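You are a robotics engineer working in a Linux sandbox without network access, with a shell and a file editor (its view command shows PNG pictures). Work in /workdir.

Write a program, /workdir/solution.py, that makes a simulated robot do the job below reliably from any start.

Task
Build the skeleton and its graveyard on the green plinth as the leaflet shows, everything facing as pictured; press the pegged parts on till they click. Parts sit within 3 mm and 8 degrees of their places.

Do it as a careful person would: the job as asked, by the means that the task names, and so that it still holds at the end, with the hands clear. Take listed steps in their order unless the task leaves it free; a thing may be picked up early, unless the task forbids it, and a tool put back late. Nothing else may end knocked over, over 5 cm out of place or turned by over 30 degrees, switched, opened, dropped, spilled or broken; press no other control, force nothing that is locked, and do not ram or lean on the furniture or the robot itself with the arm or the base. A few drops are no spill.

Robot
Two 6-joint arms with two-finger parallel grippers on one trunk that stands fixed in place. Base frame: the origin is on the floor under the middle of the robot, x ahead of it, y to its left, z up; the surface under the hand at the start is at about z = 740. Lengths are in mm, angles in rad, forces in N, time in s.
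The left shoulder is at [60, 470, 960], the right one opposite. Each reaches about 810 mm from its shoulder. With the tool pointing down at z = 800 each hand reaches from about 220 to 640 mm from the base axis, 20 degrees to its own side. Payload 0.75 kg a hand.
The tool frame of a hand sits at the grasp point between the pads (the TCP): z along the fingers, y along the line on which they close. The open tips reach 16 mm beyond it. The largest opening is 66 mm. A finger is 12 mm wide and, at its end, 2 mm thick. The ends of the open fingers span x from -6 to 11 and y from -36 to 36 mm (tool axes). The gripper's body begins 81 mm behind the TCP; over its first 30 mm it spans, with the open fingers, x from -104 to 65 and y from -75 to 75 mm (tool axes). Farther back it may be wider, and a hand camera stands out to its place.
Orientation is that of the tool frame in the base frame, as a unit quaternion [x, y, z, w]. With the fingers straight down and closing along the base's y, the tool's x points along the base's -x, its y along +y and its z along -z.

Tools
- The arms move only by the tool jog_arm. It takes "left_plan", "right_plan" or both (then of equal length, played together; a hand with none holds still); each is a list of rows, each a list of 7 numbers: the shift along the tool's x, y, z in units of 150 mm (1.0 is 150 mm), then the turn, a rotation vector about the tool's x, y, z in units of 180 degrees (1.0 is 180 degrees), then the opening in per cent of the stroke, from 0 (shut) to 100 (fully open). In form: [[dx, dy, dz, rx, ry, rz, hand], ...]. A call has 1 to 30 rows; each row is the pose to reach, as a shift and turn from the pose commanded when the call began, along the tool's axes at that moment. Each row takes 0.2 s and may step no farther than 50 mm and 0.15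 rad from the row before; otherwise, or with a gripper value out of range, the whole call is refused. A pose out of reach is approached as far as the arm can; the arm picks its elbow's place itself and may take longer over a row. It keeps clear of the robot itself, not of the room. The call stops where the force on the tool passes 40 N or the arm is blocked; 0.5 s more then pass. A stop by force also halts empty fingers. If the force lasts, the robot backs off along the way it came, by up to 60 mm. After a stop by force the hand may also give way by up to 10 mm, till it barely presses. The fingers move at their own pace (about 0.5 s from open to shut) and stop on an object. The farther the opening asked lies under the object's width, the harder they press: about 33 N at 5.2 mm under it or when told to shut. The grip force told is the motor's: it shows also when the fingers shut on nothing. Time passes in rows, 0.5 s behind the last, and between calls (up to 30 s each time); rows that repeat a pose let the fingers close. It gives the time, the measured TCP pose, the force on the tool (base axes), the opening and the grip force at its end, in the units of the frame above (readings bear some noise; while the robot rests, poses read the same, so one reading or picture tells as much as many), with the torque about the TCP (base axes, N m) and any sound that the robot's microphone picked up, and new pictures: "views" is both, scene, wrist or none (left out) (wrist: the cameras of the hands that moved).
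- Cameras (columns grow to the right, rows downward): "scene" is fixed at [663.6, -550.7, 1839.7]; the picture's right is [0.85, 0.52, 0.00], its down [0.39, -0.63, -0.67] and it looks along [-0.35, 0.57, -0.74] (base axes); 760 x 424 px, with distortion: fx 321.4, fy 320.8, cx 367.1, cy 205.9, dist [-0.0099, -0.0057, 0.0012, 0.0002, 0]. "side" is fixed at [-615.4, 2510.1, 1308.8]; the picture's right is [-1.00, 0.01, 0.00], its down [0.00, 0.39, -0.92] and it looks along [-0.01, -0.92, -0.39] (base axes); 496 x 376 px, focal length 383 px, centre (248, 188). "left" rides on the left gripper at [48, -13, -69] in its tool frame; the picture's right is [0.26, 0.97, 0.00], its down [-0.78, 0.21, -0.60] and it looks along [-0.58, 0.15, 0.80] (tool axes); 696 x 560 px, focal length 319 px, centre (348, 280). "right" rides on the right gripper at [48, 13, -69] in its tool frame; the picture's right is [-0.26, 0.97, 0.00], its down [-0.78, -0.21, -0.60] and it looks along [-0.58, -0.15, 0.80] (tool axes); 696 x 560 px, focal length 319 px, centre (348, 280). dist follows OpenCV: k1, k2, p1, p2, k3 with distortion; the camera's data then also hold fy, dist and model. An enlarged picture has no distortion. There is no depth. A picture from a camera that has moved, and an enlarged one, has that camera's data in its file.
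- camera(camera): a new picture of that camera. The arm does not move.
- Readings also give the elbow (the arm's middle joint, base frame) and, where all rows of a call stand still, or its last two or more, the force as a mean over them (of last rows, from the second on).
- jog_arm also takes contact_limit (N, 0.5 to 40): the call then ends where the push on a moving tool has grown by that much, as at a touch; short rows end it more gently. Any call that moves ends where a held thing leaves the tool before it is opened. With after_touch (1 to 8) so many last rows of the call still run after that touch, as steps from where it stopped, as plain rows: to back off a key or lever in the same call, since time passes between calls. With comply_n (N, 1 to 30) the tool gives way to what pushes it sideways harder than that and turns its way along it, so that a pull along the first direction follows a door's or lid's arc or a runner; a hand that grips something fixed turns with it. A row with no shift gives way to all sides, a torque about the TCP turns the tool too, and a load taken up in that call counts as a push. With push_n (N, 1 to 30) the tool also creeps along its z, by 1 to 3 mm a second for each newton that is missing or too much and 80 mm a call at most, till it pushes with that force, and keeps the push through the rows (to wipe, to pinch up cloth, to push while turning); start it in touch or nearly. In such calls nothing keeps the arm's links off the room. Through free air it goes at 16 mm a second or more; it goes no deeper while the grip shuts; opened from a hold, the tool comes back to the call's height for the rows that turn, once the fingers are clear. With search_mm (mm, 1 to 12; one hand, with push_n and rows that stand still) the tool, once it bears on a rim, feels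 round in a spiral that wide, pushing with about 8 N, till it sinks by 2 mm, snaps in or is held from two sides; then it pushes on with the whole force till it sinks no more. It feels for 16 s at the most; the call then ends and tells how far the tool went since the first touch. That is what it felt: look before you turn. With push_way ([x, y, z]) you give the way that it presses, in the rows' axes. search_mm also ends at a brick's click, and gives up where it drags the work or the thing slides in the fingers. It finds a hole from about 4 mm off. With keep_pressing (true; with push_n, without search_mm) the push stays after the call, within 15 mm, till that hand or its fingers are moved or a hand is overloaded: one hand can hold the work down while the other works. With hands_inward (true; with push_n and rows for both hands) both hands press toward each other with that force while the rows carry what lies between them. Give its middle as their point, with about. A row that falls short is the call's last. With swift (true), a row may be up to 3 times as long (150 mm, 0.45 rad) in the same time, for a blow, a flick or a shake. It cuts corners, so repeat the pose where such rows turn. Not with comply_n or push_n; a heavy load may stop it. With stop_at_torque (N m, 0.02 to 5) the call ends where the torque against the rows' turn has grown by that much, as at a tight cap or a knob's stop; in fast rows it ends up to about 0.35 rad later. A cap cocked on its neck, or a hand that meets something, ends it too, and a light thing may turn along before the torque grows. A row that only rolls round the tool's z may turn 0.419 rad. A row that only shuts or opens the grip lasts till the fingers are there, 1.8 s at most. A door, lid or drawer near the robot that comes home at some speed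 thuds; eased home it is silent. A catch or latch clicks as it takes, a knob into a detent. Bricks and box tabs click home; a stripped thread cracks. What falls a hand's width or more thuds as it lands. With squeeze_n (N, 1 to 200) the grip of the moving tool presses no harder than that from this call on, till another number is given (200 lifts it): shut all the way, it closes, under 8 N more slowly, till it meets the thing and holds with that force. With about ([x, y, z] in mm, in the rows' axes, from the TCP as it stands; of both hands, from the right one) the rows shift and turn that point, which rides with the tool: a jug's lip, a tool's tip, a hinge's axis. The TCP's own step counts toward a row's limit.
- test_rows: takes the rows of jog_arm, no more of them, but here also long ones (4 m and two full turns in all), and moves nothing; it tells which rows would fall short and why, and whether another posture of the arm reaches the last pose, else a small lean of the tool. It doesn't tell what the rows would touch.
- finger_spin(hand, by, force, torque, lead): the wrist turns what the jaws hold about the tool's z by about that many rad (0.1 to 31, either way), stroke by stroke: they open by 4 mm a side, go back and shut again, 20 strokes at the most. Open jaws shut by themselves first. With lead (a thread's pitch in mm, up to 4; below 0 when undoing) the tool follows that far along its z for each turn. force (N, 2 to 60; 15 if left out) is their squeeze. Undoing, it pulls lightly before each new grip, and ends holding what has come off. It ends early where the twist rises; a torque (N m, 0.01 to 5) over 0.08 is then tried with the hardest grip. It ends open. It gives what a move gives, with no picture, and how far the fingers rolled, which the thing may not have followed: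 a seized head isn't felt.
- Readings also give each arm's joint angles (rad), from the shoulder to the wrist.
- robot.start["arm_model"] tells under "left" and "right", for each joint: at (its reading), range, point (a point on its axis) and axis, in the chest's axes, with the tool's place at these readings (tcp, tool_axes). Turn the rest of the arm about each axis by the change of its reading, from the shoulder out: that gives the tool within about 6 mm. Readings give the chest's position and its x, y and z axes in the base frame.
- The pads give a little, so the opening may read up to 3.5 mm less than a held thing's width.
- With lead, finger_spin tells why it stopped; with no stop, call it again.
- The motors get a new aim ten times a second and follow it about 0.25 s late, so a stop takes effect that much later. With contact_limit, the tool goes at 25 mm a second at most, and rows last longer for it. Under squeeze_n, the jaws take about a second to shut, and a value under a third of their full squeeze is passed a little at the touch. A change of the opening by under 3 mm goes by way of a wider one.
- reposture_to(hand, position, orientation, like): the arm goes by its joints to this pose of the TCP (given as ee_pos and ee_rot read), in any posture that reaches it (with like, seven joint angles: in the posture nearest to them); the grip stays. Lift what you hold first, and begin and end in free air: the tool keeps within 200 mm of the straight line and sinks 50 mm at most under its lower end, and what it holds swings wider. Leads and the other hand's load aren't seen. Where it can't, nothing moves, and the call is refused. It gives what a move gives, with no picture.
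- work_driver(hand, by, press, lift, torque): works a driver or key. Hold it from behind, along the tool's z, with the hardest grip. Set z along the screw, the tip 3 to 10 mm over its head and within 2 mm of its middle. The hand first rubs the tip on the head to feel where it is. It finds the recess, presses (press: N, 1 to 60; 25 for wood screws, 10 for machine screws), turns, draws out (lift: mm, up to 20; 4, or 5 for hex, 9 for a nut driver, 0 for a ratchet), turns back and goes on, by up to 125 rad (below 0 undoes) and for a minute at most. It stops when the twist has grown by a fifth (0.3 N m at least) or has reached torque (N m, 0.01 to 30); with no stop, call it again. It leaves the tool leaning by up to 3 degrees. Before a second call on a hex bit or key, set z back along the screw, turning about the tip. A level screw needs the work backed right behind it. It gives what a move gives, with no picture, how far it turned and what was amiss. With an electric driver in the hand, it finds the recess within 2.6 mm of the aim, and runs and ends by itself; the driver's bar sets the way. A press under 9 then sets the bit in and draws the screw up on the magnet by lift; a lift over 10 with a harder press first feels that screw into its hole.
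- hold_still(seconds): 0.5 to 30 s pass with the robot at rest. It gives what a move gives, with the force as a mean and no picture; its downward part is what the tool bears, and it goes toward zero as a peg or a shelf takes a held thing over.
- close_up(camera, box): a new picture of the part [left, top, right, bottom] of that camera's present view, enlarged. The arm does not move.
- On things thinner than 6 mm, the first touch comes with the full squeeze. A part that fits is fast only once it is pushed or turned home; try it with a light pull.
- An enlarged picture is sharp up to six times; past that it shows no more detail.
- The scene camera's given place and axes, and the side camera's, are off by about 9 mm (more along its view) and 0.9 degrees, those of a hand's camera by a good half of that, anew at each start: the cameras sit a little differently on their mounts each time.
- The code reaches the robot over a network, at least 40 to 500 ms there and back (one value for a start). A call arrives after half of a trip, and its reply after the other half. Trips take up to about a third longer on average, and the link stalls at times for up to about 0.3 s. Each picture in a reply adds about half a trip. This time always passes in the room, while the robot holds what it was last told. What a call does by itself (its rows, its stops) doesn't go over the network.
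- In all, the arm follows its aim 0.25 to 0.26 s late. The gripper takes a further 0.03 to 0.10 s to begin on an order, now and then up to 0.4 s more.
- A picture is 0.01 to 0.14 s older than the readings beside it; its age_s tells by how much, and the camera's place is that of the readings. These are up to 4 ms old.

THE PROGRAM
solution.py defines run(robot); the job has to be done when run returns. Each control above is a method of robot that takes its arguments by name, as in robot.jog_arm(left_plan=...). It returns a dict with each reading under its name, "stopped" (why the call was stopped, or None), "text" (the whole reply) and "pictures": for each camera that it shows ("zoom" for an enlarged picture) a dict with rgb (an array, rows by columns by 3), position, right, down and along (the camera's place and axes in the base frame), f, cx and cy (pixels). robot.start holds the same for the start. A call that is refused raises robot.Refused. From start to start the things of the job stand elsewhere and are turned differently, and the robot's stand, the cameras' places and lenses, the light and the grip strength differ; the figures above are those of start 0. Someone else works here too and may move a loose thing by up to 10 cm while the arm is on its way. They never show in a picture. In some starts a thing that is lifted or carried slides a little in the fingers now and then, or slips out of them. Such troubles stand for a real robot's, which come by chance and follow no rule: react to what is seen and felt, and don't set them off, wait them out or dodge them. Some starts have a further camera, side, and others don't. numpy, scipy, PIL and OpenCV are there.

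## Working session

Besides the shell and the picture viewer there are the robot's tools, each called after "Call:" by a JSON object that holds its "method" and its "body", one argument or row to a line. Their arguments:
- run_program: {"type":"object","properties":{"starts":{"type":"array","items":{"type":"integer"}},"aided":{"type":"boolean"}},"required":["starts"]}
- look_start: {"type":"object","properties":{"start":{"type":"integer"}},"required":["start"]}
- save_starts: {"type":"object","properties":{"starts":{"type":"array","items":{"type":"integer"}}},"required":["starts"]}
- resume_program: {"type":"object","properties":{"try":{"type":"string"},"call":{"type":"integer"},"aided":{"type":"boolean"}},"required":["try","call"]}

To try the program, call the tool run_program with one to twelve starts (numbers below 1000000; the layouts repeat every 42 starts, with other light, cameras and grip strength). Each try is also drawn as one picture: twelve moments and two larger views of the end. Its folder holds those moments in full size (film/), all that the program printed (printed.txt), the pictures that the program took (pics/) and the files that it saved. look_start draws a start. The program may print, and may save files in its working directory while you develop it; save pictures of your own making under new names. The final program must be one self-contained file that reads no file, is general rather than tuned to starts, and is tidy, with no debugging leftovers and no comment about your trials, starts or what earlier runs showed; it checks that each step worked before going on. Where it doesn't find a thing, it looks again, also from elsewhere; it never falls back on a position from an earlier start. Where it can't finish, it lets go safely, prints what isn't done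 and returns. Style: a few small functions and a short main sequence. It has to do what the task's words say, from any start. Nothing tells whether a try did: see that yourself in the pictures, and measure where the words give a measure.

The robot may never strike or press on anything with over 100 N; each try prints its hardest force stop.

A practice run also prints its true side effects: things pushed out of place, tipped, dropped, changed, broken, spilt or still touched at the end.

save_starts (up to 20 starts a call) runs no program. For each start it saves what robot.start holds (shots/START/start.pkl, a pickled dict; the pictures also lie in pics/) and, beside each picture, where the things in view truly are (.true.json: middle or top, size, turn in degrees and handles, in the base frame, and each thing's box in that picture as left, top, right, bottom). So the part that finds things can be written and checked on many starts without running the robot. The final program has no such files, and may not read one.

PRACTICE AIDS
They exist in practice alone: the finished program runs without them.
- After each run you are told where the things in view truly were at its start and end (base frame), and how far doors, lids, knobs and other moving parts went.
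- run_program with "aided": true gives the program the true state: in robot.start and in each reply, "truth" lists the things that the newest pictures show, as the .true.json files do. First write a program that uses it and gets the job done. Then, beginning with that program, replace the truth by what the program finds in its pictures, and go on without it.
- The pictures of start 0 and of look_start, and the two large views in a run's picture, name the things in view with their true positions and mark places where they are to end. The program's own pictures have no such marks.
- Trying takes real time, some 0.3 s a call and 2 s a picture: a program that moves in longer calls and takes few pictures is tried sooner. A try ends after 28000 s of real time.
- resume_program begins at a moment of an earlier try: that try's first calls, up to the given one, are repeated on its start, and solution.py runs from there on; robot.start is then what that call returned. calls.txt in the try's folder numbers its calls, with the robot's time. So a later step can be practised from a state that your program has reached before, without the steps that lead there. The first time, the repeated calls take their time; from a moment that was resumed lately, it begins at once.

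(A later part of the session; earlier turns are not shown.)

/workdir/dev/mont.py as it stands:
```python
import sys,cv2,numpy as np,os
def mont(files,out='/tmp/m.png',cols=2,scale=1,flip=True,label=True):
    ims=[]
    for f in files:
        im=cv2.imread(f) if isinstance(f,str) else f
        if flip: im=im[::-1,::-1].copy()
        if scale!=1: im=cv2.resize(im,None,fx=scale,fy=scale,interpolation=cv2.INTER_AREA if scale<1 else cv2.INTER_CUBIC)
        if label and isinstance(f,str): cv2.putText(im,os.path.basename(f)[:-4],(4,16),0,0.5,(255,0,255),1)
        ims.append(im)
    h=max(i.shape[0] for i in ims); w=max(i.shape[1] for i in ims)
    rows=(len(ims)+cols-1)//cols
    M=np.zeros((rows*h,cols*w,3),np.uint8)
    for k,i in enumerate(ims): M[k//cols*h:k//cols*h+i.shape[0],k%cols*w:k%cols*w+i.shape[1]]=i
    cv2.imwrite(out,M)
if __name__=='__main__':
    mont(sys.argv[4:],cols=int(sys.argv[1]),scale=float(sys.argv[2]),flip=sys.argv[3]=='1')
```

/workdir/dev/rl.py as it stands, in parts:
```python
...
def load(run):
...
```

Call:
{"method": "run_program", "body": {
  "starts": [193,194,195,196,197,198,199,200,201,202]
}}

```text
start 193: the program ran to its end; ended at 2410 s after 1208 calls; force stops 0; side effects: none; picture: runs/045_start193/film.png
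truly, at the start (base frame, mm): graveyard plinth middle [380.0, -175.0, 771.0], turned -82.0 degrees; gravestone middle [486.0, -360.0, 776.0], turned -90.0 degrees; grave cross middle [486.0, -436.0, 779.0], turned -90.0 degrees; picket fence middle [431.0, -360.0, 766.0], turned -90.0 degrees; picket fence middle [431.0, -436.0, 766.0], turned -90.0 degrees; toy candle middle [388.0, -398.0, 770.0], turned -90.0 degrees; leg bone middle [464.0, 69.0, 767.0], turned 180.0 degrees; arm bone middle [465.0, -7.0, 768.0], turned 180.0 degrees; leg bone middle [464.0, 31.0, 767.0], turned -180.0 degrees; arm bone middle [465.0, -45.0, 768.0], turned 180.0 degrees; grinning pumpkin middle [301.0, -363.0, 755.0], turned -36.0 degrees; raven middle [237.0, -246.0, 757.0], turned -13.0 degrees; pelvis middle [377.0, 80.0, 753.0], turned -167.0 degrees; backbone middle [286.0, 169.0, 758.0], turned -57.0 degrees; ribcage middle [248.0, 34.0, 765.0], turned -80.0 degrees; grinning skull middle [375.0, -24.0, 773.0], turned -101.0 degrees
truly, at the end (base frame, mm): graveyard plinth middle [310.0, -1.0, 771.0], turned -91.0 degrees; gravestone middle [353.0, 64.0, 777.0], turned -91.0 degrees; grave cross middle [351.0, -68.0, 780.0], turned -90.0 degrees; picket fence middle [258.0, 66.0, 767.0], turned 89.0 degrees; picket fence middle [257.0, -67.0, 767.0], turned -91.0 degrees; toy candle middle [303.0, -67.0, 771.0], turned 179.0 degrees; leg bone middle [288.0, -16.0, 781.0], turned 179.0 degrees; arm bone middle [310.0, -35.0, 869.0], turned 180.0 degrees; leg bone middle [288.0, 14.0, 781.0], turned 179.0 degrees; arm bone middle [310.0, 33.0, 869.0], turned 180.0 degrees; grinning pumpkin middle [305.0, 65.0, 768.0], turned -92.0 degrees; raven middle [353.0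, 61.0, 822.0], turned -91.0 degrees; pelvis middle [336.0, -1.0, 807.0], turned 89.0 degrees; backbone middle [336.0, -1.0, 829.0], turned 180.0 degrees; ribcage middle [336.0, -1.0, 865.0], turned -90.0 degrees; grinning skull middle [336.0, -1.0, 917.0], turned -91.0 degrees
Trying again after Lost(ribcage).
The fence is pressed home.
The fence is pressed home.
The cross is pressed home.
The gravestone is pressed home.
The candle is pressed home.
The pumpkin has clicked on.
The raven has clicked on.
The pelvis has clicked on.
The leg is pressed home.
The leg is pressed home.
The backbone has clicked on.
The ribcage has clicked on.
The arm is pressed home.
The arm is pressed home.
The skull has clicked on.
The hat has clicked on.

start 194: the program ran to its end; ended at 2443 s after 1158 calls; force stops 0; side effects: none; picture: runs/045_start194/film.png
truly, at the start (base frame, mm): graveyard plinth middle [413.0, -110.0, 771.0], turned -86.0 degrees; gravestone middle [486.0, -260.0, 776.0], turned -90.0 degrees; grave cross middle [486.0, -336.0, 779.0], turned -90.0 degrees; picket fence middle [431.0, -260.0, 766.0], turned -90.0 degrees; picket fence middle [431.0, -336.0, 766.0], turned -90.0 degrees; toy candle middle [388.0, -298.0, 770.0], turned -90.0 degrees; leg bone middle [464.0, 169.0, 767.0], turned 180.0 degrees; arm bone middle [465.0, 93.0, 768.0], turned 180.0 degrees; leg bone middle [464.0, 131.0, 767.0], turned -180.0 degrees; arm bone middle [465.0, 55.0, 768.0], turned 180.0 degrees; grinning pumpkin middle [355.0, -391.0, 755.0], turned -109.0 degrees; raven middle [280.0, -70.0, 757.0], turned 20.0 degrees; pelvis middle [271.0, 104.0, 753.0], turned 165.0 degrees; ribcage middle [271.0, 251.0, 765.0], turned 179.0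 degrees; grinning skull middle [532.0, 265.0, 773.0], turned -107.0 degrees; top hat middle [279.0, -244.0, 753.0], turned 17.0 degrees
truly, at the end (base frame, mm): graveyard plinth middle [315.0, -4.0, 771.0], turned -90.0 degrees; gravestone middle [357.0, 62.0, 777.0], turned -90.0 degrees; grave cross middle [357.0, -70.0, 780.0], turned -90.0 degrees; picket fence middle [262.0, 62.0, 767.0], turned 90.0 degrees; picket fence middle [262.0, -70.0, 767.0], turned -90.0 degrees; toy candle middle [308.0, -70.0, 771.0], turned 178.0 degrees; leg bone middle [293.0, -19.0, 781.0], turned -180.0 degrees; arm bone middle [314.0, -37.0, 869.0], turned 179.0 degrees; leg bone middle [293.0, 12.0, 781.0], turned 179.0 degrees; arm bone middle [315.0, 31.0, 869.0], turned 179.0 degrees; grinning pumpkin middle [309.0, 62.0, 768.0], turned -92.0 degrees; raven middle [357.0, 59.0, 822.0], turned -91.0 degrees; pelvis middle [341.0, -4.0, 807.0], turned 90.0 degrees; backbone middle [341.0, -4.0, 829.0], turned 90.0 degrees; ribcage middle [341.0, -4.0, 865.0], turned 89.0 degrees; grinning skull middle [341.0, -4.0, 917.0], turned -90.0 degrees
The fence is pressed home.
The fence is pressed home.
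The cross is pressed home.
The gravestone is pressed home.
The candle is pressed home.
The pumpkin has clicked on.
The raven has clicked on.
The pelvis has clicked on.
The leg is pressed home.
The leg is pressed home.
The backbone has clicked on.
Trying again after Lost(ribcage).
The ribcage has clicked on.
The arm is pressed home.
The arm is pressed home.
The skull has clicked on.
The hat has clicked on.

start 195: the program ran to its end; ended at 2370 s after 1116 calls; force stops 0; side effects: none; picture: runs/045_start195/film.png
truly, at the start (base frame, mm): graveyard plinth middle [414.0, -112.0, 771.0], turned 172.0 degrees; gravestone middle [486.0, -260.0, 776.0], turned -90.0 degrees; grave cross middle [486.0, -336.0, 779.0], turned -90.0 degrees; picket fence middle [431.0, -260.0, 766.0], turned -90.0 degrees; picket fence middle [431.0, -336.0, 766.0], turned -90.0 degrees; toy candle middle [388.0, -298.0, 770.0], turned -90.0 degrees; leg bone middle [464.0, 169.0, 767.0], turned 180.0 degrees; arm bone middle [465.0, 93.0, 768.0], turned 180.0 degrees; leg bone middle [464.0, 131.0, 767.0], turned 180.0 degrees; arm bone middle [465.0, 55.0, 768.0], turned 180.0 degrees; grinning pumpkin middle [250.0, -320.0, 755.0], turned -21.0 degrees; raven middle [337.0, -385.0, 757.0], turned -117.0 degrees; pelvis middle [378.0, 41.0, 753.0], turned -121.0 degrees; backbone middle [330.0, 176.0, 758.0], turned 116.0 degrees; ribcage middle [252.0, 31.0, 765.0], turned -10.0 degrees; grinning skull middle [516.0, 239.0, 773.0], turned 27.0 degrees
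truly, at the end (base frame, mm): graveyard plinth middle [295.0, 0.0, 771.0], turned -87.0 degrees; gravestone middle [334.0, 68.0, 777.0], turned -87.0 degrees; grave cross middle [340.0, -64.0, 780.0], turned -87.0 degrees; picket fence middle [240.0, 64.0, 767.0], turned 93.0 degrees; picket fence middle [246.0, -68.0, 767.0], turned -87.0 degrees; toy candle middle [292.0, -66.0, 771.0], turned -177.0 degrees; leg bone middle [274.0, -15.0, 781.0], turned -178.0 degrees; arm bone middle [297.0, -34.0, 869.0], turned -177.0 degrees; leg bone middle [273.0, 15.0, 781.0], turned -178.0 degrees; arm bone middle [294.0, 34.0, 869.0], turned -177.0 degrees; grinning pumpkin middle [286.0, 66.0, 768.0], turned -88.0 degrees; raven middle [334.0, 65.0, 822.0], turned -88.0 degrees; pelvis middle [321.0, 1.0, 807.0], turned 92.0 degrees; backbone middle [321.0, 1.0, 829.0], turned 3.0 degrees; ribcage middle [321.0, 1.0, 865.0], turned -87.0 degrees; grinning skull middle [322.0, 1.0, 917.0], turned -88.0 degrees
The fence is pressed home.
The fence is pressed home.
The cross is pressed home.
The gravestone is pressed home.
The candle is pressed home.
The pumpkin has clicked on.
The raven has clicked on.
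The pelvis has clicked on.
The leg is pressed home.
The leg is pressed home.
The backbone has clicked on.
The ribcage has clicked on.
The arm is pressed home.
The arm is pressed home.
The skull has clicked on.
The hat has clicked on.

start 196: the program ran to its end; ended at 2298 s after 1138 calls; force stops 0; side effects: none; picture: runs/045_start196/film.png
truly, at the start (base frame, mm): graveyard plinth middle [475.0, -214.0, 771.0], turned -85.0 degrees; gravestone middle [536.0, -360.0, 776.0], turned -90.0 degrees; grave cross middle [536.0, -436.0, 779.0], turned -90.0 degrees; picket fence middle [481.0, -360.0, 766.0], turned -90.0 degrees; picket fence middle [481.0, -436.0, 766.0], turned -90.0 degrees; toy candle middle [438.0, -398.0, 770.0], turned -90.0 degrees; leg bone middle [514.0, 69.0, 767.0], turned 180.0 degrees; arm bone middle [515.0, -7.0, 768.0], turned 180.0 degrees; leg bone middle [514.0, 31.0, 767.0], turned -180.0 degrees; arm bone middle [515.0, -45.0, 768.0], turned 180.0 degrees; grinning pumpkin middle [310.0, -317.0, 755.0], turned 127.0 degrees; raven middle [306.0, -234.0, 757.0], turned -128.0 degrees; pelvis middle [405.0, -2.0, 753.0], turned -28.0 degrees; ribcage middle [315.0, -21.0, 765.0], turned -26.0 degrees; grinning skull middle [357.0, -144.0, 773.0], turned 98.0 degrees; top hat middle [356.0, -408.0, 753.0], turned 7.0 degrees
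truly, at the end (base frame, mm): graveyard plinth middle [301.0, -3.0, 771.0], turned -90.0 degrees; gravestone middle [343.0, 64.0, 777.0], turned -90.0 degrees; grave cross middle [343.0, -69.0, 780.0], turned -90.0 degrees; picket fence middle [248.0, 64.0, 767.0], turned 90.0 degrees; picket fence middle [248.0, -69.0, 767.0], turned -90.0 degrees; toy candle middle [295.0, -69.0, 771.0], turned -180.0 degrees; leg bone middle [279.0, -18.0, 781.0], turned -180.0 degrees; arm bone middle [301.0, -37.0, 869.0], turned -179.0 degrees; leg bone middle [279.0, 12.0, 781.0], turned -180.0 degrees; arm bone middle [300.0, 31.0, 869.0], turned -179.0 degrees; grinning pumpkin middle [295.0, 63.0, 768.0], turned -90.0 degrees; raven middle [343.0, 61.0, 822.0], turned -90.0 degrees; pelvis middle [327.0, -3.0, 807.0], turned -90.0 degrees; backbone middle [327.0, -3.0, 829.0], turned 91.0 degrees; ribcage middle [327.0, -3.0, 865.0], turned -89.0 degrees; grinning skull middle [327.0, -3.0, 917.0], turned -88.0 degrees
The fence is pressed home.
The fence is pressed home.
The cross is pressed home.
The gravestone is pressed home.
The candle is pressed home.
The pumpkin has clicked on.
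The raven has clicked on.
The pelvis has clicked on.
The leg is pressed home.
The leg is pressed home.
The backbone has clicked on.
The ribcage has clicked on.
The arm is pressed home.
The arm is pressed home.
The skull has clicked on.
The hat has clicked on.

start 197: the program ran to its end; ended at 2388 s after 1260 calls; force stops 0; side effects: none; picture: runs/045_start197/film.png
truly, at the start (base frame, mm): graveyard plinth middle [400.0, -126.0, 771.0], turned 179.0 degrees; gravestone middle [486.0, -260.0, 776.0], turned -90.0 degrees; grave cross middle [486.0, -336.0, 779.0], turned -90.0 degrees; picket fence middle [431.0, -260.0, 766.0], turned -90.0 degrees; picket fence middle [431.0, -336.0, 766.0], turned -90.0 degrees; toy candle middle [388.0, -298.0, 770.0], turned -90.0 degrees; leg bone middle [464.0, 169.0, 767.0], turned 180.0 degrees; arm bone middle [465.0, 93.0, 768.0], turned 180.0 degrees; leg bone middle [464.0, 131.0, 767.0], turned 180.0 degrees; arm bone middle [465.0, 55.0, 768.0], turned 180.0 degrees; grinning pumpkin middle [279.0, -351.0, 755.0], turned 68.0 degrees; raven middle [334.0, 2.0, 757.0], turned 66.0 degrees; pelvis middle [535.0, 36.0, 753.0], turned -92.0 degrees; backbone middle [294.0, 197.0, 758.0], turned -107.0 degrees; ribcage middle [366.0, 115.0, 765.0], turned -170.0 degrees; grinning skull middle [398.0, 4.0, 773.0], turned 157.0 degrees
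truly, at the end (base frame, mm): graveyard plinth middle [305.0, 1.0, 771.0], turned -91.0 degrees; gravestone middle [348.0, 66.0, 777.0], turned -90.0 degrees; grave cross middle [347.0, -66.0, 780.0], turned -91.0 degrees; picket fence middle [254.0, 68.0, 767.0], turned 89.0 degrees; picket fence middle [252.0, -65.0, 767.0], turned -91.0 degrees; toy candle middle [298.0, -66.0, 771.0], turned 178.0 degrees; leg bone middle [283.0, -15.0, 781.0], turned 180.0 degrees; arm bone middle [305.0, -34.0, 869.0], turned 180.0 degrees; leg bone middle [284.0, 16.0, 781.0], turned 179.0 degrees; arm bone middle [305.0, 35.0, 869.0], turned 180.0 degrees; grinning pumpkin middle [300.0, 67.0, 768.0], turned -90.0 degrees; raven middle [348.0, 63.0, 822.0], turned -91.0 degrees; pelvis middle [331.0, 0.0, 807.0], turned -91.0 degrees; backbone middle [331.0, 0.0, 829.0], turned 180.0 degrees; ribcage middle [331.0, 0.0, 865.0], turned 90.0 degrees; grinning skull middle [332.0, 0.0, 917.0], turned -90.0 degrees
The fence is pressed home.
The fence is pressed home.
The cross is pressed home.
The gravestone is pressed home.
The candle is pressed home.
The pumpkin has clicked on.
The raven has clicked on.
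Trying again after Trouble('the pelvis stands otherwise than was thought').
The pelvis has clicked on.
The leg is pressed home.
The leg is pressed home.
The backbone has clicked on.
The ribcage has clicked on.
While fitting the arm: the arm and its seat cannot be made out.
The arm is pressed home.
The arm is pressed home.
The skull has clicked on.
The hat has clicked on.

start 198: the program ran to its end; ended at 2356 s after 1210 calls; force stops 0; side effects: none; picture: runs/045_start198/film.png
truly, at the start (base frame, mm): graveyard plinth middle [269.0, -83.0, 771.0], turned 96.0 degrees; gravestone middle [486.0, -310.0, 776.0], turned -90.0 degrees; grave cross middle [486.0, -386.0, 779.0], turned -90.0 degrees; picket fence middle [431.0, -310.0, 766.0], turned -90.0 degrees; picket fence middle [431.0, -386.0, 766.0], turned -90.0 degrees; toy candle middle [388.0, -348.0, 770.0], turned -90.0 degrees; leg bone middle [464.0, 119.0, 767.0], turned 180.0 degrees; arm bone middle [465.0, 43.0, 768.0], turned 180.0 degrees; leg bone middle [464.0, 81.0, 767.0], turned 180.0 degrees; arm bone middle [465.0, 5.0, 768.0], turned 180.0 degrees; grinning pumpkin middle [517.0, -463.0, 755.0], turned 22.0 degrees; raven middle [266.0, -368.0, 757.0], turned -152.0 degrees; pelvis middle [513.0, -182.0, 753.0], turned 45.0 degrees; backbone middle [402.0, 48.0, 758.0], turned -163.0 degrees; ribcage middle [325.0, 121.0, 765.0], turned -36.0 degrees; grinning skull middle [420.0, 162.0, 773.0], turned -82.0 degrees
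truly, at the end (base frame, mm): graveyard plinth middle [294.0, -5.0, 771.0], turned -91.0 degrees; gravestone middle [338.0, 60.0, 777.0], turned -91.0 degrees; grave cross middle [335.0, -72.0, 780.0], turned -91.0 degrees; picket fence middle [244.0, 62.0, 767.0], turned 89.0 degrees; picket fence middle [241.0, -70.0, 767.0], turned -91.0 degrees; toy candle middle [287.0, -71.0, 771.0], turned -180.0 degrees; leg bone middle [272.0, -19.0, 781.0], turned 178.0 degrees; arm bone middle [293.0, -39.0, 869.0], turned 178.0 degrees; leg bone middle [273.0, 10.0, 781.0], turned 179.0 degrees; arm bone middle [296.0, 29.0, 869.0], turned 178.0 degrees; grinning pumpkin middle [290.0, 61.0, 768.0], turned -92.0 degrees; raven middle [338.0, 57.0, 822.0], turned -91.0 degrees; pelvis middle [320.0, -6.0, 807.0], turned -91.0 degrees; backbone middle [320.0, -6.0, 829.0], turned 88.0 degrees; ribcage middle [320.0, -6.0, 865.0], turned -92.0 degrees; grinning skull middle [321.0, -6.0, 917.0], turned -92.0 degrees
The fence is pressed home.
The fence is pressed home.
The cross is pressed home.
The gravestone is pressed home.
The candle is pressed home.
The pumpkin has clicked on.
The raven has clicked on.
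The pelvis has clicked on.
The leg is pressed home.
The leg is pressed home.
The backbone has clicked on.
The ribcage has clicked on.
The arm is pressed home.
The arm is pressed home.
The skull has clicked on.
The hat has clicked on.

start 199: the program ran to its end; ended at 2315 s after 1156 calls; force stops 0; side effects: none; picture: runs/045_start199/film.png
truly, at the start (base frame, mm): graveyard plinth middle [427.0, -159.0, 771.0], turned 178.0 degrees; gravestone middle [486.0, -360.0, 776.0], turned -90.0 degrees; grave cross middle [486.0, -436.0, 779.0], turned -90.0 degrees; picket fence middle [431.0, -360.0, 766.0], turned -90.0 degrees; picket fence middle [431.0, -436.0, 766.0], turned -90.0 degrees; toy candle middle [388.0, -398.0, 770.0], turned -90.0 degrees; leg bone middle [464.0, 69.0, 767.0], turned 180.0 degrees; arm bone middle [465.0, -7.0, 768.0], turned 180.0 degrees; leg bone middle [464.0, 31.0, 767.0], turned 180.0 degrees; arm bone middle [465.0, -45.0, 768.0], turned 180.0 degrees; grinning pumpkin middle [277.0, -382.0, 755.0], turned -30.0 degrees; raven middle [262.0, -283.0, 757.0], turned 7.0 degrees; pelvis middle [537.0, -44.0, 753.0], turned -69.0 degrees; backbone middle [389.0, 9.0, 758.0], turned -174.0 degrees; ribcage middle [339.0, 113.0, 765.0], turned -141.0 degrees; grinning skull middle [312.0, -31.0, 773.0], turned -174.0 degrees
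truly, at the end (base frame, mm): graveyard plinth middle [303.0, -7.0, 771.0], turned -91.0 degrees; gravestone middle [346.0, 58.0, 777.0], turned -91.0 degrees; grave cross middle [344.0, -74.0, 780.0], turned -91.0 degrees; picket fence middle [252.0, 60.0, 767.0], turned 89.0 degrees; picket fence middle [249.0, -72.0, 767.0], turned -91.0 degrees; toy candle middle [296.0, -73.0, 771.0], turned 180.0 degrees; leg bone middle [281.0, -21.0, 781.0], turned 178.0 degrees; arm bone middle [303.0, -41.0, 869.0], turned 180.0 degrees; leg bone middle [281.0, 8.0, 781.0], turned -180.0 degrees; arm bone middle [303.0, 26.0, 869.0], turned 180.0 degrees; grinning pumpkin middle [298.0, 59.0, 768.0], turned -92.0 degrees; raven middle [346.0, 55.0, 822.0], turned -91.0 degrees; pelvis middle [329.0, -8.0, 807.0], turned -91.0 degrees; backbone middle [329.0, -8.0, 829.0], turned 89.0 degrees; ribcage middle [329.0, -8.0, 865.0], turned 90.0 degrees; grinning skull middle [329.0, -8.0, 917.0], turned -90.0 degrees
The fence is pressed home.
The fence is pressed home.
The cross is pressed home.
The gravestone is pressed home.
The candle is pressed home.
The pumpkin has clicked on.
The raven has clicked on.
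The pelvis has clicked on.
The leg is pressed home.
The leg is pressed home.
The backbone has clicked on.
The ribcage has clicked on.
The arm is pressed home.
The arm is pressed home.
The skull has clicked on.
The hat has clicked on.

start 200: the program ran to its end; ended at 2145 s after 1156 calls; force stops 0; side effects: none; picture: runs/045_start200/film.png
truly, at the start (base frame, mm): graveyard plinth middle [496.0, -141.0, 771.0], turned -22.0 degrees; gravestone middle [536.0, -310.0, 776.0], turned -90.0 degrees; grave cross middle [536.0, -386.0, 779.0], turned -90.0 degrees; picket fence middle [481.0, -310.0, 766.0], turned -90.0 degrees; picket fence middle [481.0, -386.0, 766.0], turned -90.0 degrees; toy candle middle [438.0, -348.0, 770.0], turned -90.0 degrees; leg bone middle [514.0, 119.0, 767.0], turned 180.0 degrees; arm bone middle [515.0, 43.0, 768.0], turned 180.0 degrees; leg bone middle [514.0, 81.0, 767.0], turned 180.0 degrees; arm bone middle [515.0, 5.0, 768.0], turned 180.0 degrees; grinning pumpkin middle [294.0, -432.0, 755.0], turned -36.0 degrees; raven middle [312.0, -283.0, 757.0], turned 17.0 degrees; pelvis middle [312.0, -106.0, 753.0], turned -110.0 degrees; backbone middle [484.0, 165.0, 758.0], turned 127.0 degrees; ribcage middle [307.0, 96.0, 765.0], turned -82.0 degrees; grinning skull middle [426.0, 104.0, 773.0], turned 58.0 degrees
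truly, at the end (base frame, mm): graveyard plinth middle [300.0, 6.0, 771.0], turned -89.0 degrees; gravestone middle [341.0, 73.0, 777.0], turned -89.0 degrees; grave cross middle [343.0, -59.0, 780.0], turned -89.0 degrees; toy candle middle [295.0, -60.0, 771.0], turned -179.0 degrees; leg bone middle [278.0, -9.0, 781.0], turned -180.0 degrees; arm bone middle [301.0, -28.0, 869.0], turned -179.0 degrees; leg bone middle [278.0, 21.0, 781.0], turned 180.0 degrees; arm bone middle [299.0, 40.0, 869.0], turned -179.0 degrees; grinning pumpkin middle [293.0, 72.0, 768.0], turned -89.0 degrees; raven middle [341.0, 69.0, 822.0], turned -89.0 degrees; pelvis middle [326.0, 6.0, 807.0], turned 90.0 degrees; backbone middle [326.0, 6.0, 829.0], turned 1.0 degrees; ribcage middle [326.0, 6.0, 865.0], turned -89.0 degrees; grinning skull middle [326.0, 6.0, 917.0], turned -89.0 degrees; top hat middle [327.0, 6.0, 956.0], turned -132.0 degrees; spider abdomen middle [296.0, 355.0, 761.0], turned -110.0 degrees
The fence is pressed home.
The fence is pressed home.
The cross is pressed home.
The gravestone is pressed home.
The candle is pressed home.
The pumpkin has clicked on.
The raven has clicked on.
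The pelvis has clicked on.
The leg is pressed home.
The leg is pressed home.
The backbone has clicked on.
The ribcage has clicked on.
The arm is pressed home.
The arm is pressed home.
The skull has clicked on.
The hat has clicked on.

start 201: the program ran to its end; ended at 2556 s after 1202 calls; force stops 0; side effects: none; picture: runs/045_start201/film.png
truly, at the start (base frame, mm): graveyard plinth middle [436.0, -131.0, 771.0], turned -144.0 degrees; gravestone middle [486.0, -310.0, 776.0], turned -90.0 degrees; grave cross middle [486.0, -386.0, 779.0], turned -90.0 degrees; picket fence middle [431.0, -310.0, 766.0], turned -90.0 degrees; picket fence middle [431.0, -386.0, 766.0], turned -90.0 degrees; toy candle middle [388.0, -348.0, 770.0], turned -90.0 degrees; leg bone middle [464.0, 119.0, 767.0], turned 180.0 degrees; arm bone middle [465.0, 43.0, 768.0], turned 180.0 degrees; leg bone middle [464.0, 81.0, 767.0], turned 180.0 degrees; arm bone middle [465.0, 5.0, 768.0], turned 180.0 degrees; grinning pumpkin middle [586.0, -417.0, 755.0], turned 172.0 degrees; raven middle [235.0, -358.0, 757.0], turned 119.0 degrees; pelvis middle [254.0, -122.0, 753.0], turned -138.0 degrees; backbone middle [536.0, 58.0, 758.0], turned -172.0 degrees; ribcage middle [327.0, 165.0, 765.0], turned -121.0 degrees; grinning skull middle [266.0, -23.0, 773.0], turned 175.0 degrees
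truly, at the end (base frame, mm): graveyard plinth middle [306.0, -2.0, 771.0], turned -90.0 degrees; gravestone middle [348.0, 65.0, 777.0], turned -90.0 degrees; grave cross middle [348.0, -68.0, 780.0], turned -90.0 degrees; picket fence middle [253.0, 65.0, 767.0], turned 90.0 degrees; picket fence middle [254.0, -68.0, 767.0], turned -90.0 degrees; toy candle middle [300.0, -68.0, 771.0], turned 180.0 degrees; leg bone middle [284.0, -16.0, 781.0], turned 179.0 degrees; arm bone middle [307.0, -36.0, 869.0], turned -179.0 degrees; leg bone middle [284.0, 13.0, 781.0], turned -180.0 degrees; arm bone middle [305.0, 32.0, 869.0], turned -179.0 degrees; grinning pumpkin middle [300.0, 64.0, 768.0], turned -90.0 degrees; raven middle [348.0, 62.0, 822.0], turned -90.0 degrees; pelvis middle [332.0, -2.0, 807.0], turned 90.0 degrees; backbone middle [332.0, -2.0, 829.0], turned 92.0 degrees; ribcage middle [332.0, -2.0, 865.0], turned 91.0 degrees; grinning skull middle [332.0, -2.0, 917.0], turned -89.0 degrees
The fence is pressed home.
The fence is pressed home.
The cross is pressed home.
The gravestone is pressed home.
The candle is pressed home.
The pumpkin has clicked on.
Trying again after Trouble('the arm could not get there').
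The raven has clicked on.
The pelvis has clicked on.
The leg is pressed home.
The leg is pressed home.
The backbone has clicked on.
The ribcage has clicked on.
The arm is pressed home.
The arm is pressed home.
The skull has clicked on.
The hat has clicked on.

start 202: the program ran to its end; ended at 2029 s after 1134 calls; force stops 0; side effects: none; picture: runs/045_start202/film.png
truly, at the start (base frame, mm): graveyard plinth middle [456.0, -33.0, 771.0], turned 123.0 degrees; gravestone middle [486.0, -210.0, 776.0], turned -90.0 degrees; grave cross middle [486.0, -286.0, 779.0], turned -90.0 degrees; picket fence middle [431.0, -210.0, 766.0], turned -90.0 degrees; picket fence middle [431.0, -286.0, 766.0], turned -90.0 degrees; toy candle middle [388.0, -248.0, 770.0], turned -90.0 degrees; leg bone middle [464.0, 219.0, 767.0], turned 180.0 degrees; arm bone middle [465.0, 143.0, 768.0], turned 180.0 degrees; leg bone middle [464.0, 181.0, 767.0], turned 180.0 degrees; arm bone middle [465.0, 105.0, 768.0], turned 180.0 degrees; grinning pumpkin middle [282.0, -284.0, 755.0], turned 81.0 degrees; raven middle [300.0, -199.0, 757.0], turned -147.0 degrees; pelvis middle [217.0, 223.0, 753.0], turned -127.0 degrees; backbone middle [551.0, 165.0, 758.0], turned -102.0 degrees; ribcage middle [329.0, 191.0, 765.0], turned -24.0 degrees; grinning skull middle [287.0, 102.0, 773.0], turned -108.0 degrees
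truly, at the end (base frame, mm): graveyard plinth middle [299.0, 7.0, 771.0], turned -90.0 degrees; gravestone middle [341.0, 73.0, 777.0], turned -90.0 degrees; grave cross middle [341.0, -60.0, 780.0], turned -90.0 degrees; picket fence middle [247.0, 73.0, 767.0], turned 90.0 degrees; picket fence middle [247.0, -59.0, 767.0], turned -90.0 degrees; toy candle middle [293.0, -60.0, 771.0], turned -179.0 degrees; leg bone middle [277.0, -8.0, 781.0], turned 179.0 degrees; arm bone middle [299.0, -27.0, 869.0], turned 179.0 degrees; leg bone middle [277.0, 22.0, 781.0], turned 180.0 degrees; arm bone middle [299.0, 41.0, 869.0], turned 179.0 degrees; grinning pumpkin middle [293.0, 73.0, 768.0], turned -90.0 degrees; raven middle [341.0, 70.0, 822.0], turned -91.0 degrees; pelvis middle [325.0, 7.0, 807.0], turned 90.0 degrees; backbone middle [325.0, 7.0, 829.0], turned 179.0 degrees; ribcage middle [325.0, 7.0, 865.0], turned -91.0 degrees; grinning skull middle [325.0, 7.0, 917.0], turned -91.0 degrees
The fence is pressed home.
The fence is pressed home.
The cross is pressed home.
The gravestone is pressed home.
The candle is pressed home.
The pumpkin has clicked on.
The raven has clicked on.
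The pelvis has clicked on.
The leg is pressed home.
The leg is pressed home.
The backbone has clicked on.
The ribcage has clicked on.
The arm is pressed home.
The arm is pressed home.
The skull has clicked on.
The hat has clicked on.
```

```bash
cd /workdir/dev; cat fin2.py; python fin2.py 045 2; cd ..; for s in 193 194 197 201; do echo $s; awk '$4=="camera"{printf "%s ", $1}' runs/045_start$s/calls.txt; echo; done; cmp solution.py old/final_045.py && echo same
```

```text
import sys,glob,os,json,cv2,numpy as np
from mont import mont
run,back=sys.argv[1],int(sys.argv[2])
ims=[]
for d in sorted(glob.glob(f'/workdir/runs/{run}_*')):
    fs=sorted(glob.glob(d+'/pics/*.png'),key=lambda f:int(os.path.basename(f).split('_')[0]))
    f=fs[-back]; im=cv2.imread(f); j=json.load(open(f[:-4]+'.json'))
    j=j.get('camera',j) if isinstance(j.get('camera',None),dict) else j
    r,dn=np.array(j['right']),np.array(j['down'])
    ang=np.degrees(np.arctan2(r[2],-dn[2]))
    h,w=im.shape[:2]; M=cv2.getRotationMatrix2D((w/2,h/2),ang,0.62); M[:,2]+=np.array([400-w,400-h])/2
    im=cv2.warpAffine(im,M,(400,400),flags=cv2.INTER_AREA)
    cv2.putText(im,d[-3:],(4,20),0,0.7,(255,0,255),2); ims.append(im)
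mont(ims,cols=4,flip=False)
193
9 12 15 18 23 26 29 32 35 62 86 91 102 110 116 124 129 142 
194
9 12 15 18 23 26 29 32 35 63 87 97 104 121 128 864 
197
9 12 15 18 23 26 29 32 35 62 89 98 106 118 125 138 141 
201
9 12 15 18 23 26 29 32 35 64 94 99 109 120 125 136 139 142 
same
```

View /tmp/m.png

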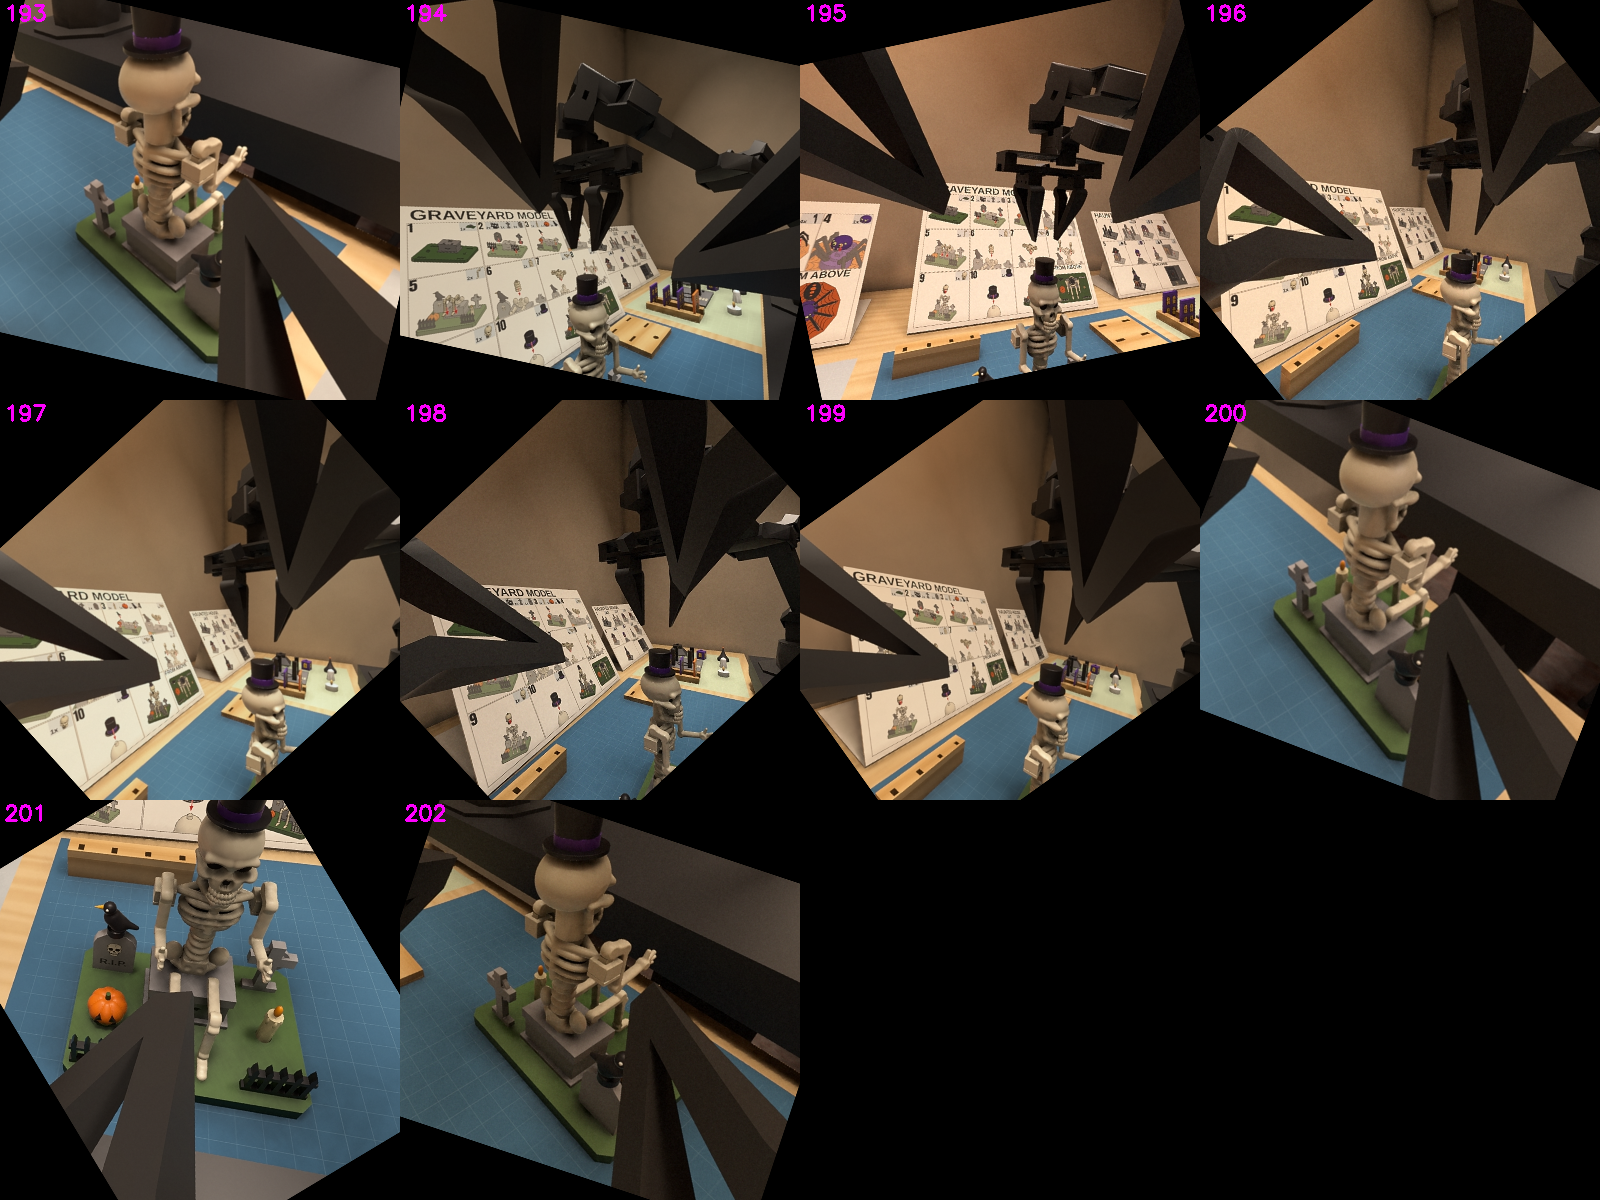

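```bash
cd /workdir/runs; python - <<'E'
import cv2,glob,numpy as np,os
def pics(s): return sorted(glob.glob(f'045_start{s}/pics/*.png'),key=lambda f:int(os.path.basename(f).split('_')[0]))
ims=[]
def add(f,t):
    im=cv2.resize(cv2.imread(f),(348,280)); cv2.putText(im,t+' '+os.path.basename(f)[:-4],(4,20),0,0.6,(0,0,255),2); ims.append(im)
for s in (193,194):
    fs=pics(s); k=max(i for i,f in enumerate(fs) if f.endswith(('left.png','right.png')))
    for f in fs[k-2:k+3]: add(f,str(s))
fs=pics(200)
for f in fs[-60::6][:10]: add(f,'200')
cv2.imwrite('/tmp/m.png',np.vstack([np.hstack(ims[i:i+5]) for i in range(0,len(ims),5)]))
E
ls 045_start200/film
```

```text
00_0s.png
01_56s.png
02_119s.png
03_193s.png
04_304s.png
05_488s.png
06_746s.png
07_979s.png
08_1210s.png
09_1421s.png
10_1759s.png
11_2145s.png
```

View /tmp/m.png

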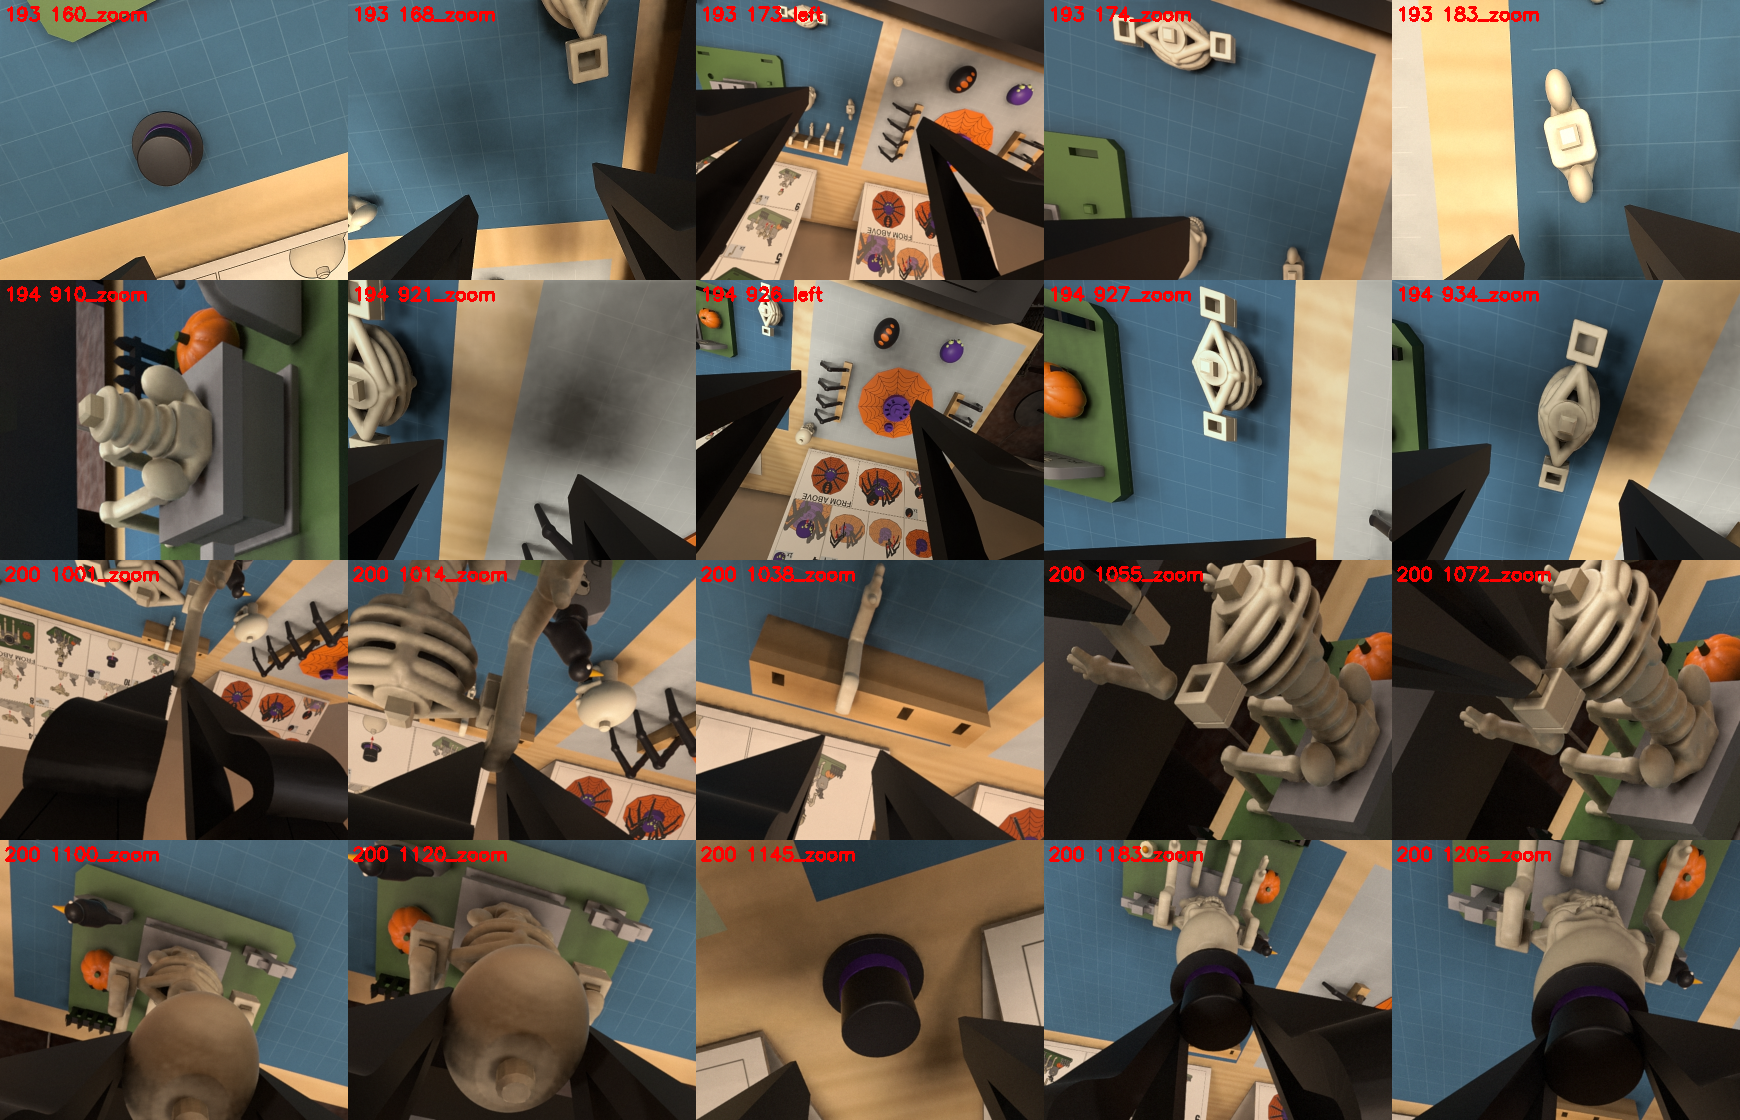

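View /workdir/runs/045_start200/film.png

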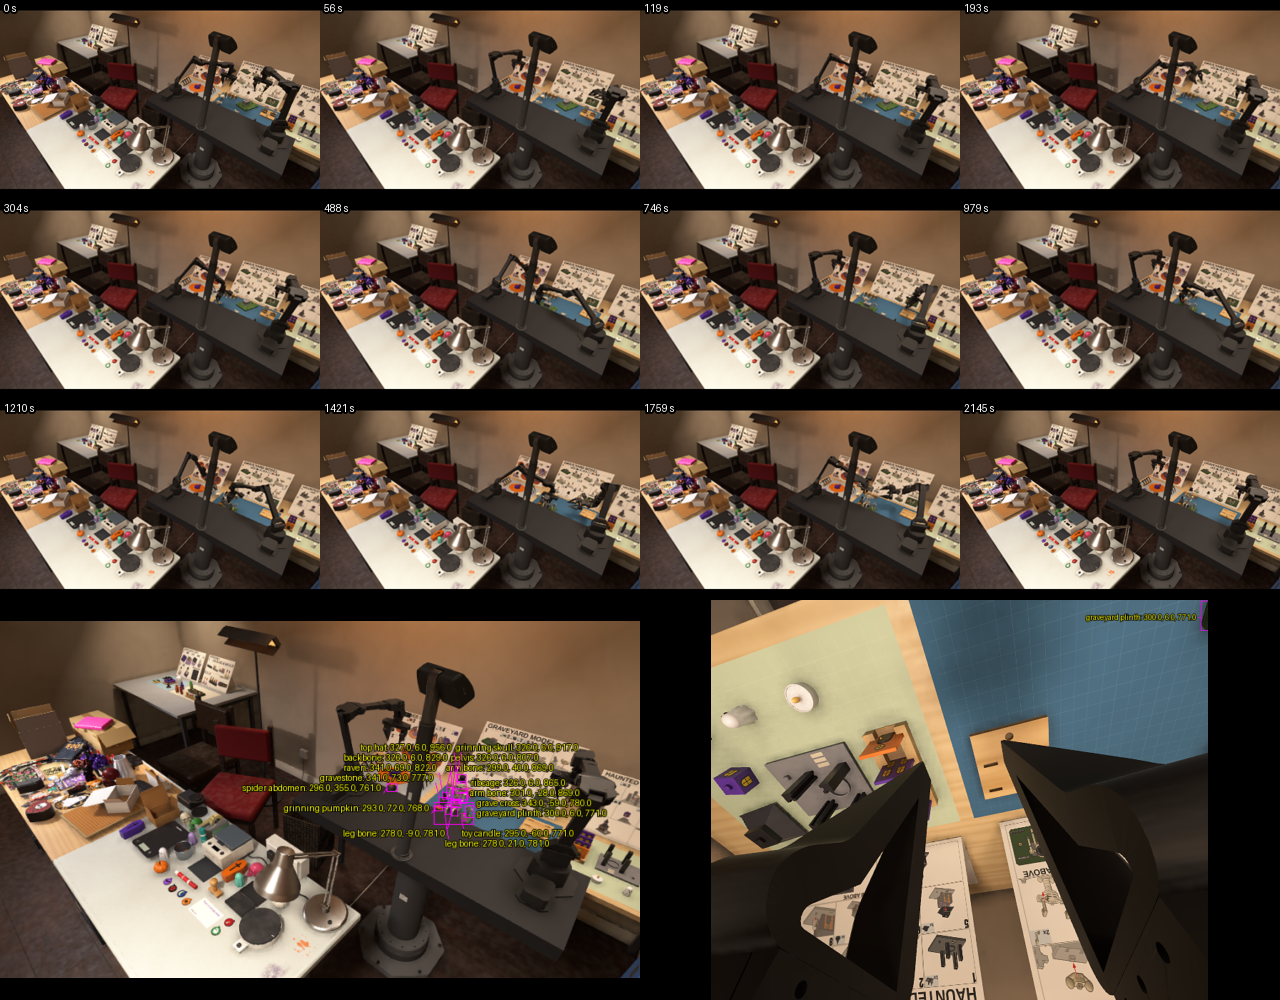

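```bash
cd /workdir/runs; python - <<'E'
import cv2,glob,numpy as np,os,json
fs=sorted(glob.glob('045_start200/pics/*.png'),key=lambda f:int(os.path.basename(f).split('_')[0]))
ims=[]
for p in ([247,71,767],[249,-61,767]):
    got=[]
    for f in fs[::-1]:
        j=json.load(open(f[:-4]+'.json'))
        P=np.array([j['right'],j['down'],j['along']])@(np.array(p)-j['position'])
        u,v=j['cx']+j['f']*P[0]/P[2],j['cy']+j['f']*P[1]/P[2]
        if P[2]>0 and 30<u<666 and 30<v<530:
            im=cv2.imread(f); cv2.circle(im,(int(u),int(v)),40,(0,0,255),1); im=cv2.resize(im,(464,373))
            cv2.putText(im,os.path.basename(f)[:-4],(4,20),0,0.6,(0,0,255),2); got.append(im)
        if len(got)==8: break
    ims+=got
cv2.imwrite('/tmp/m.png',np.vstack([np.hstack(ims[i:i+4]) for i in range(0,len(ims),4)]))
E
```

```text
(no output)
```

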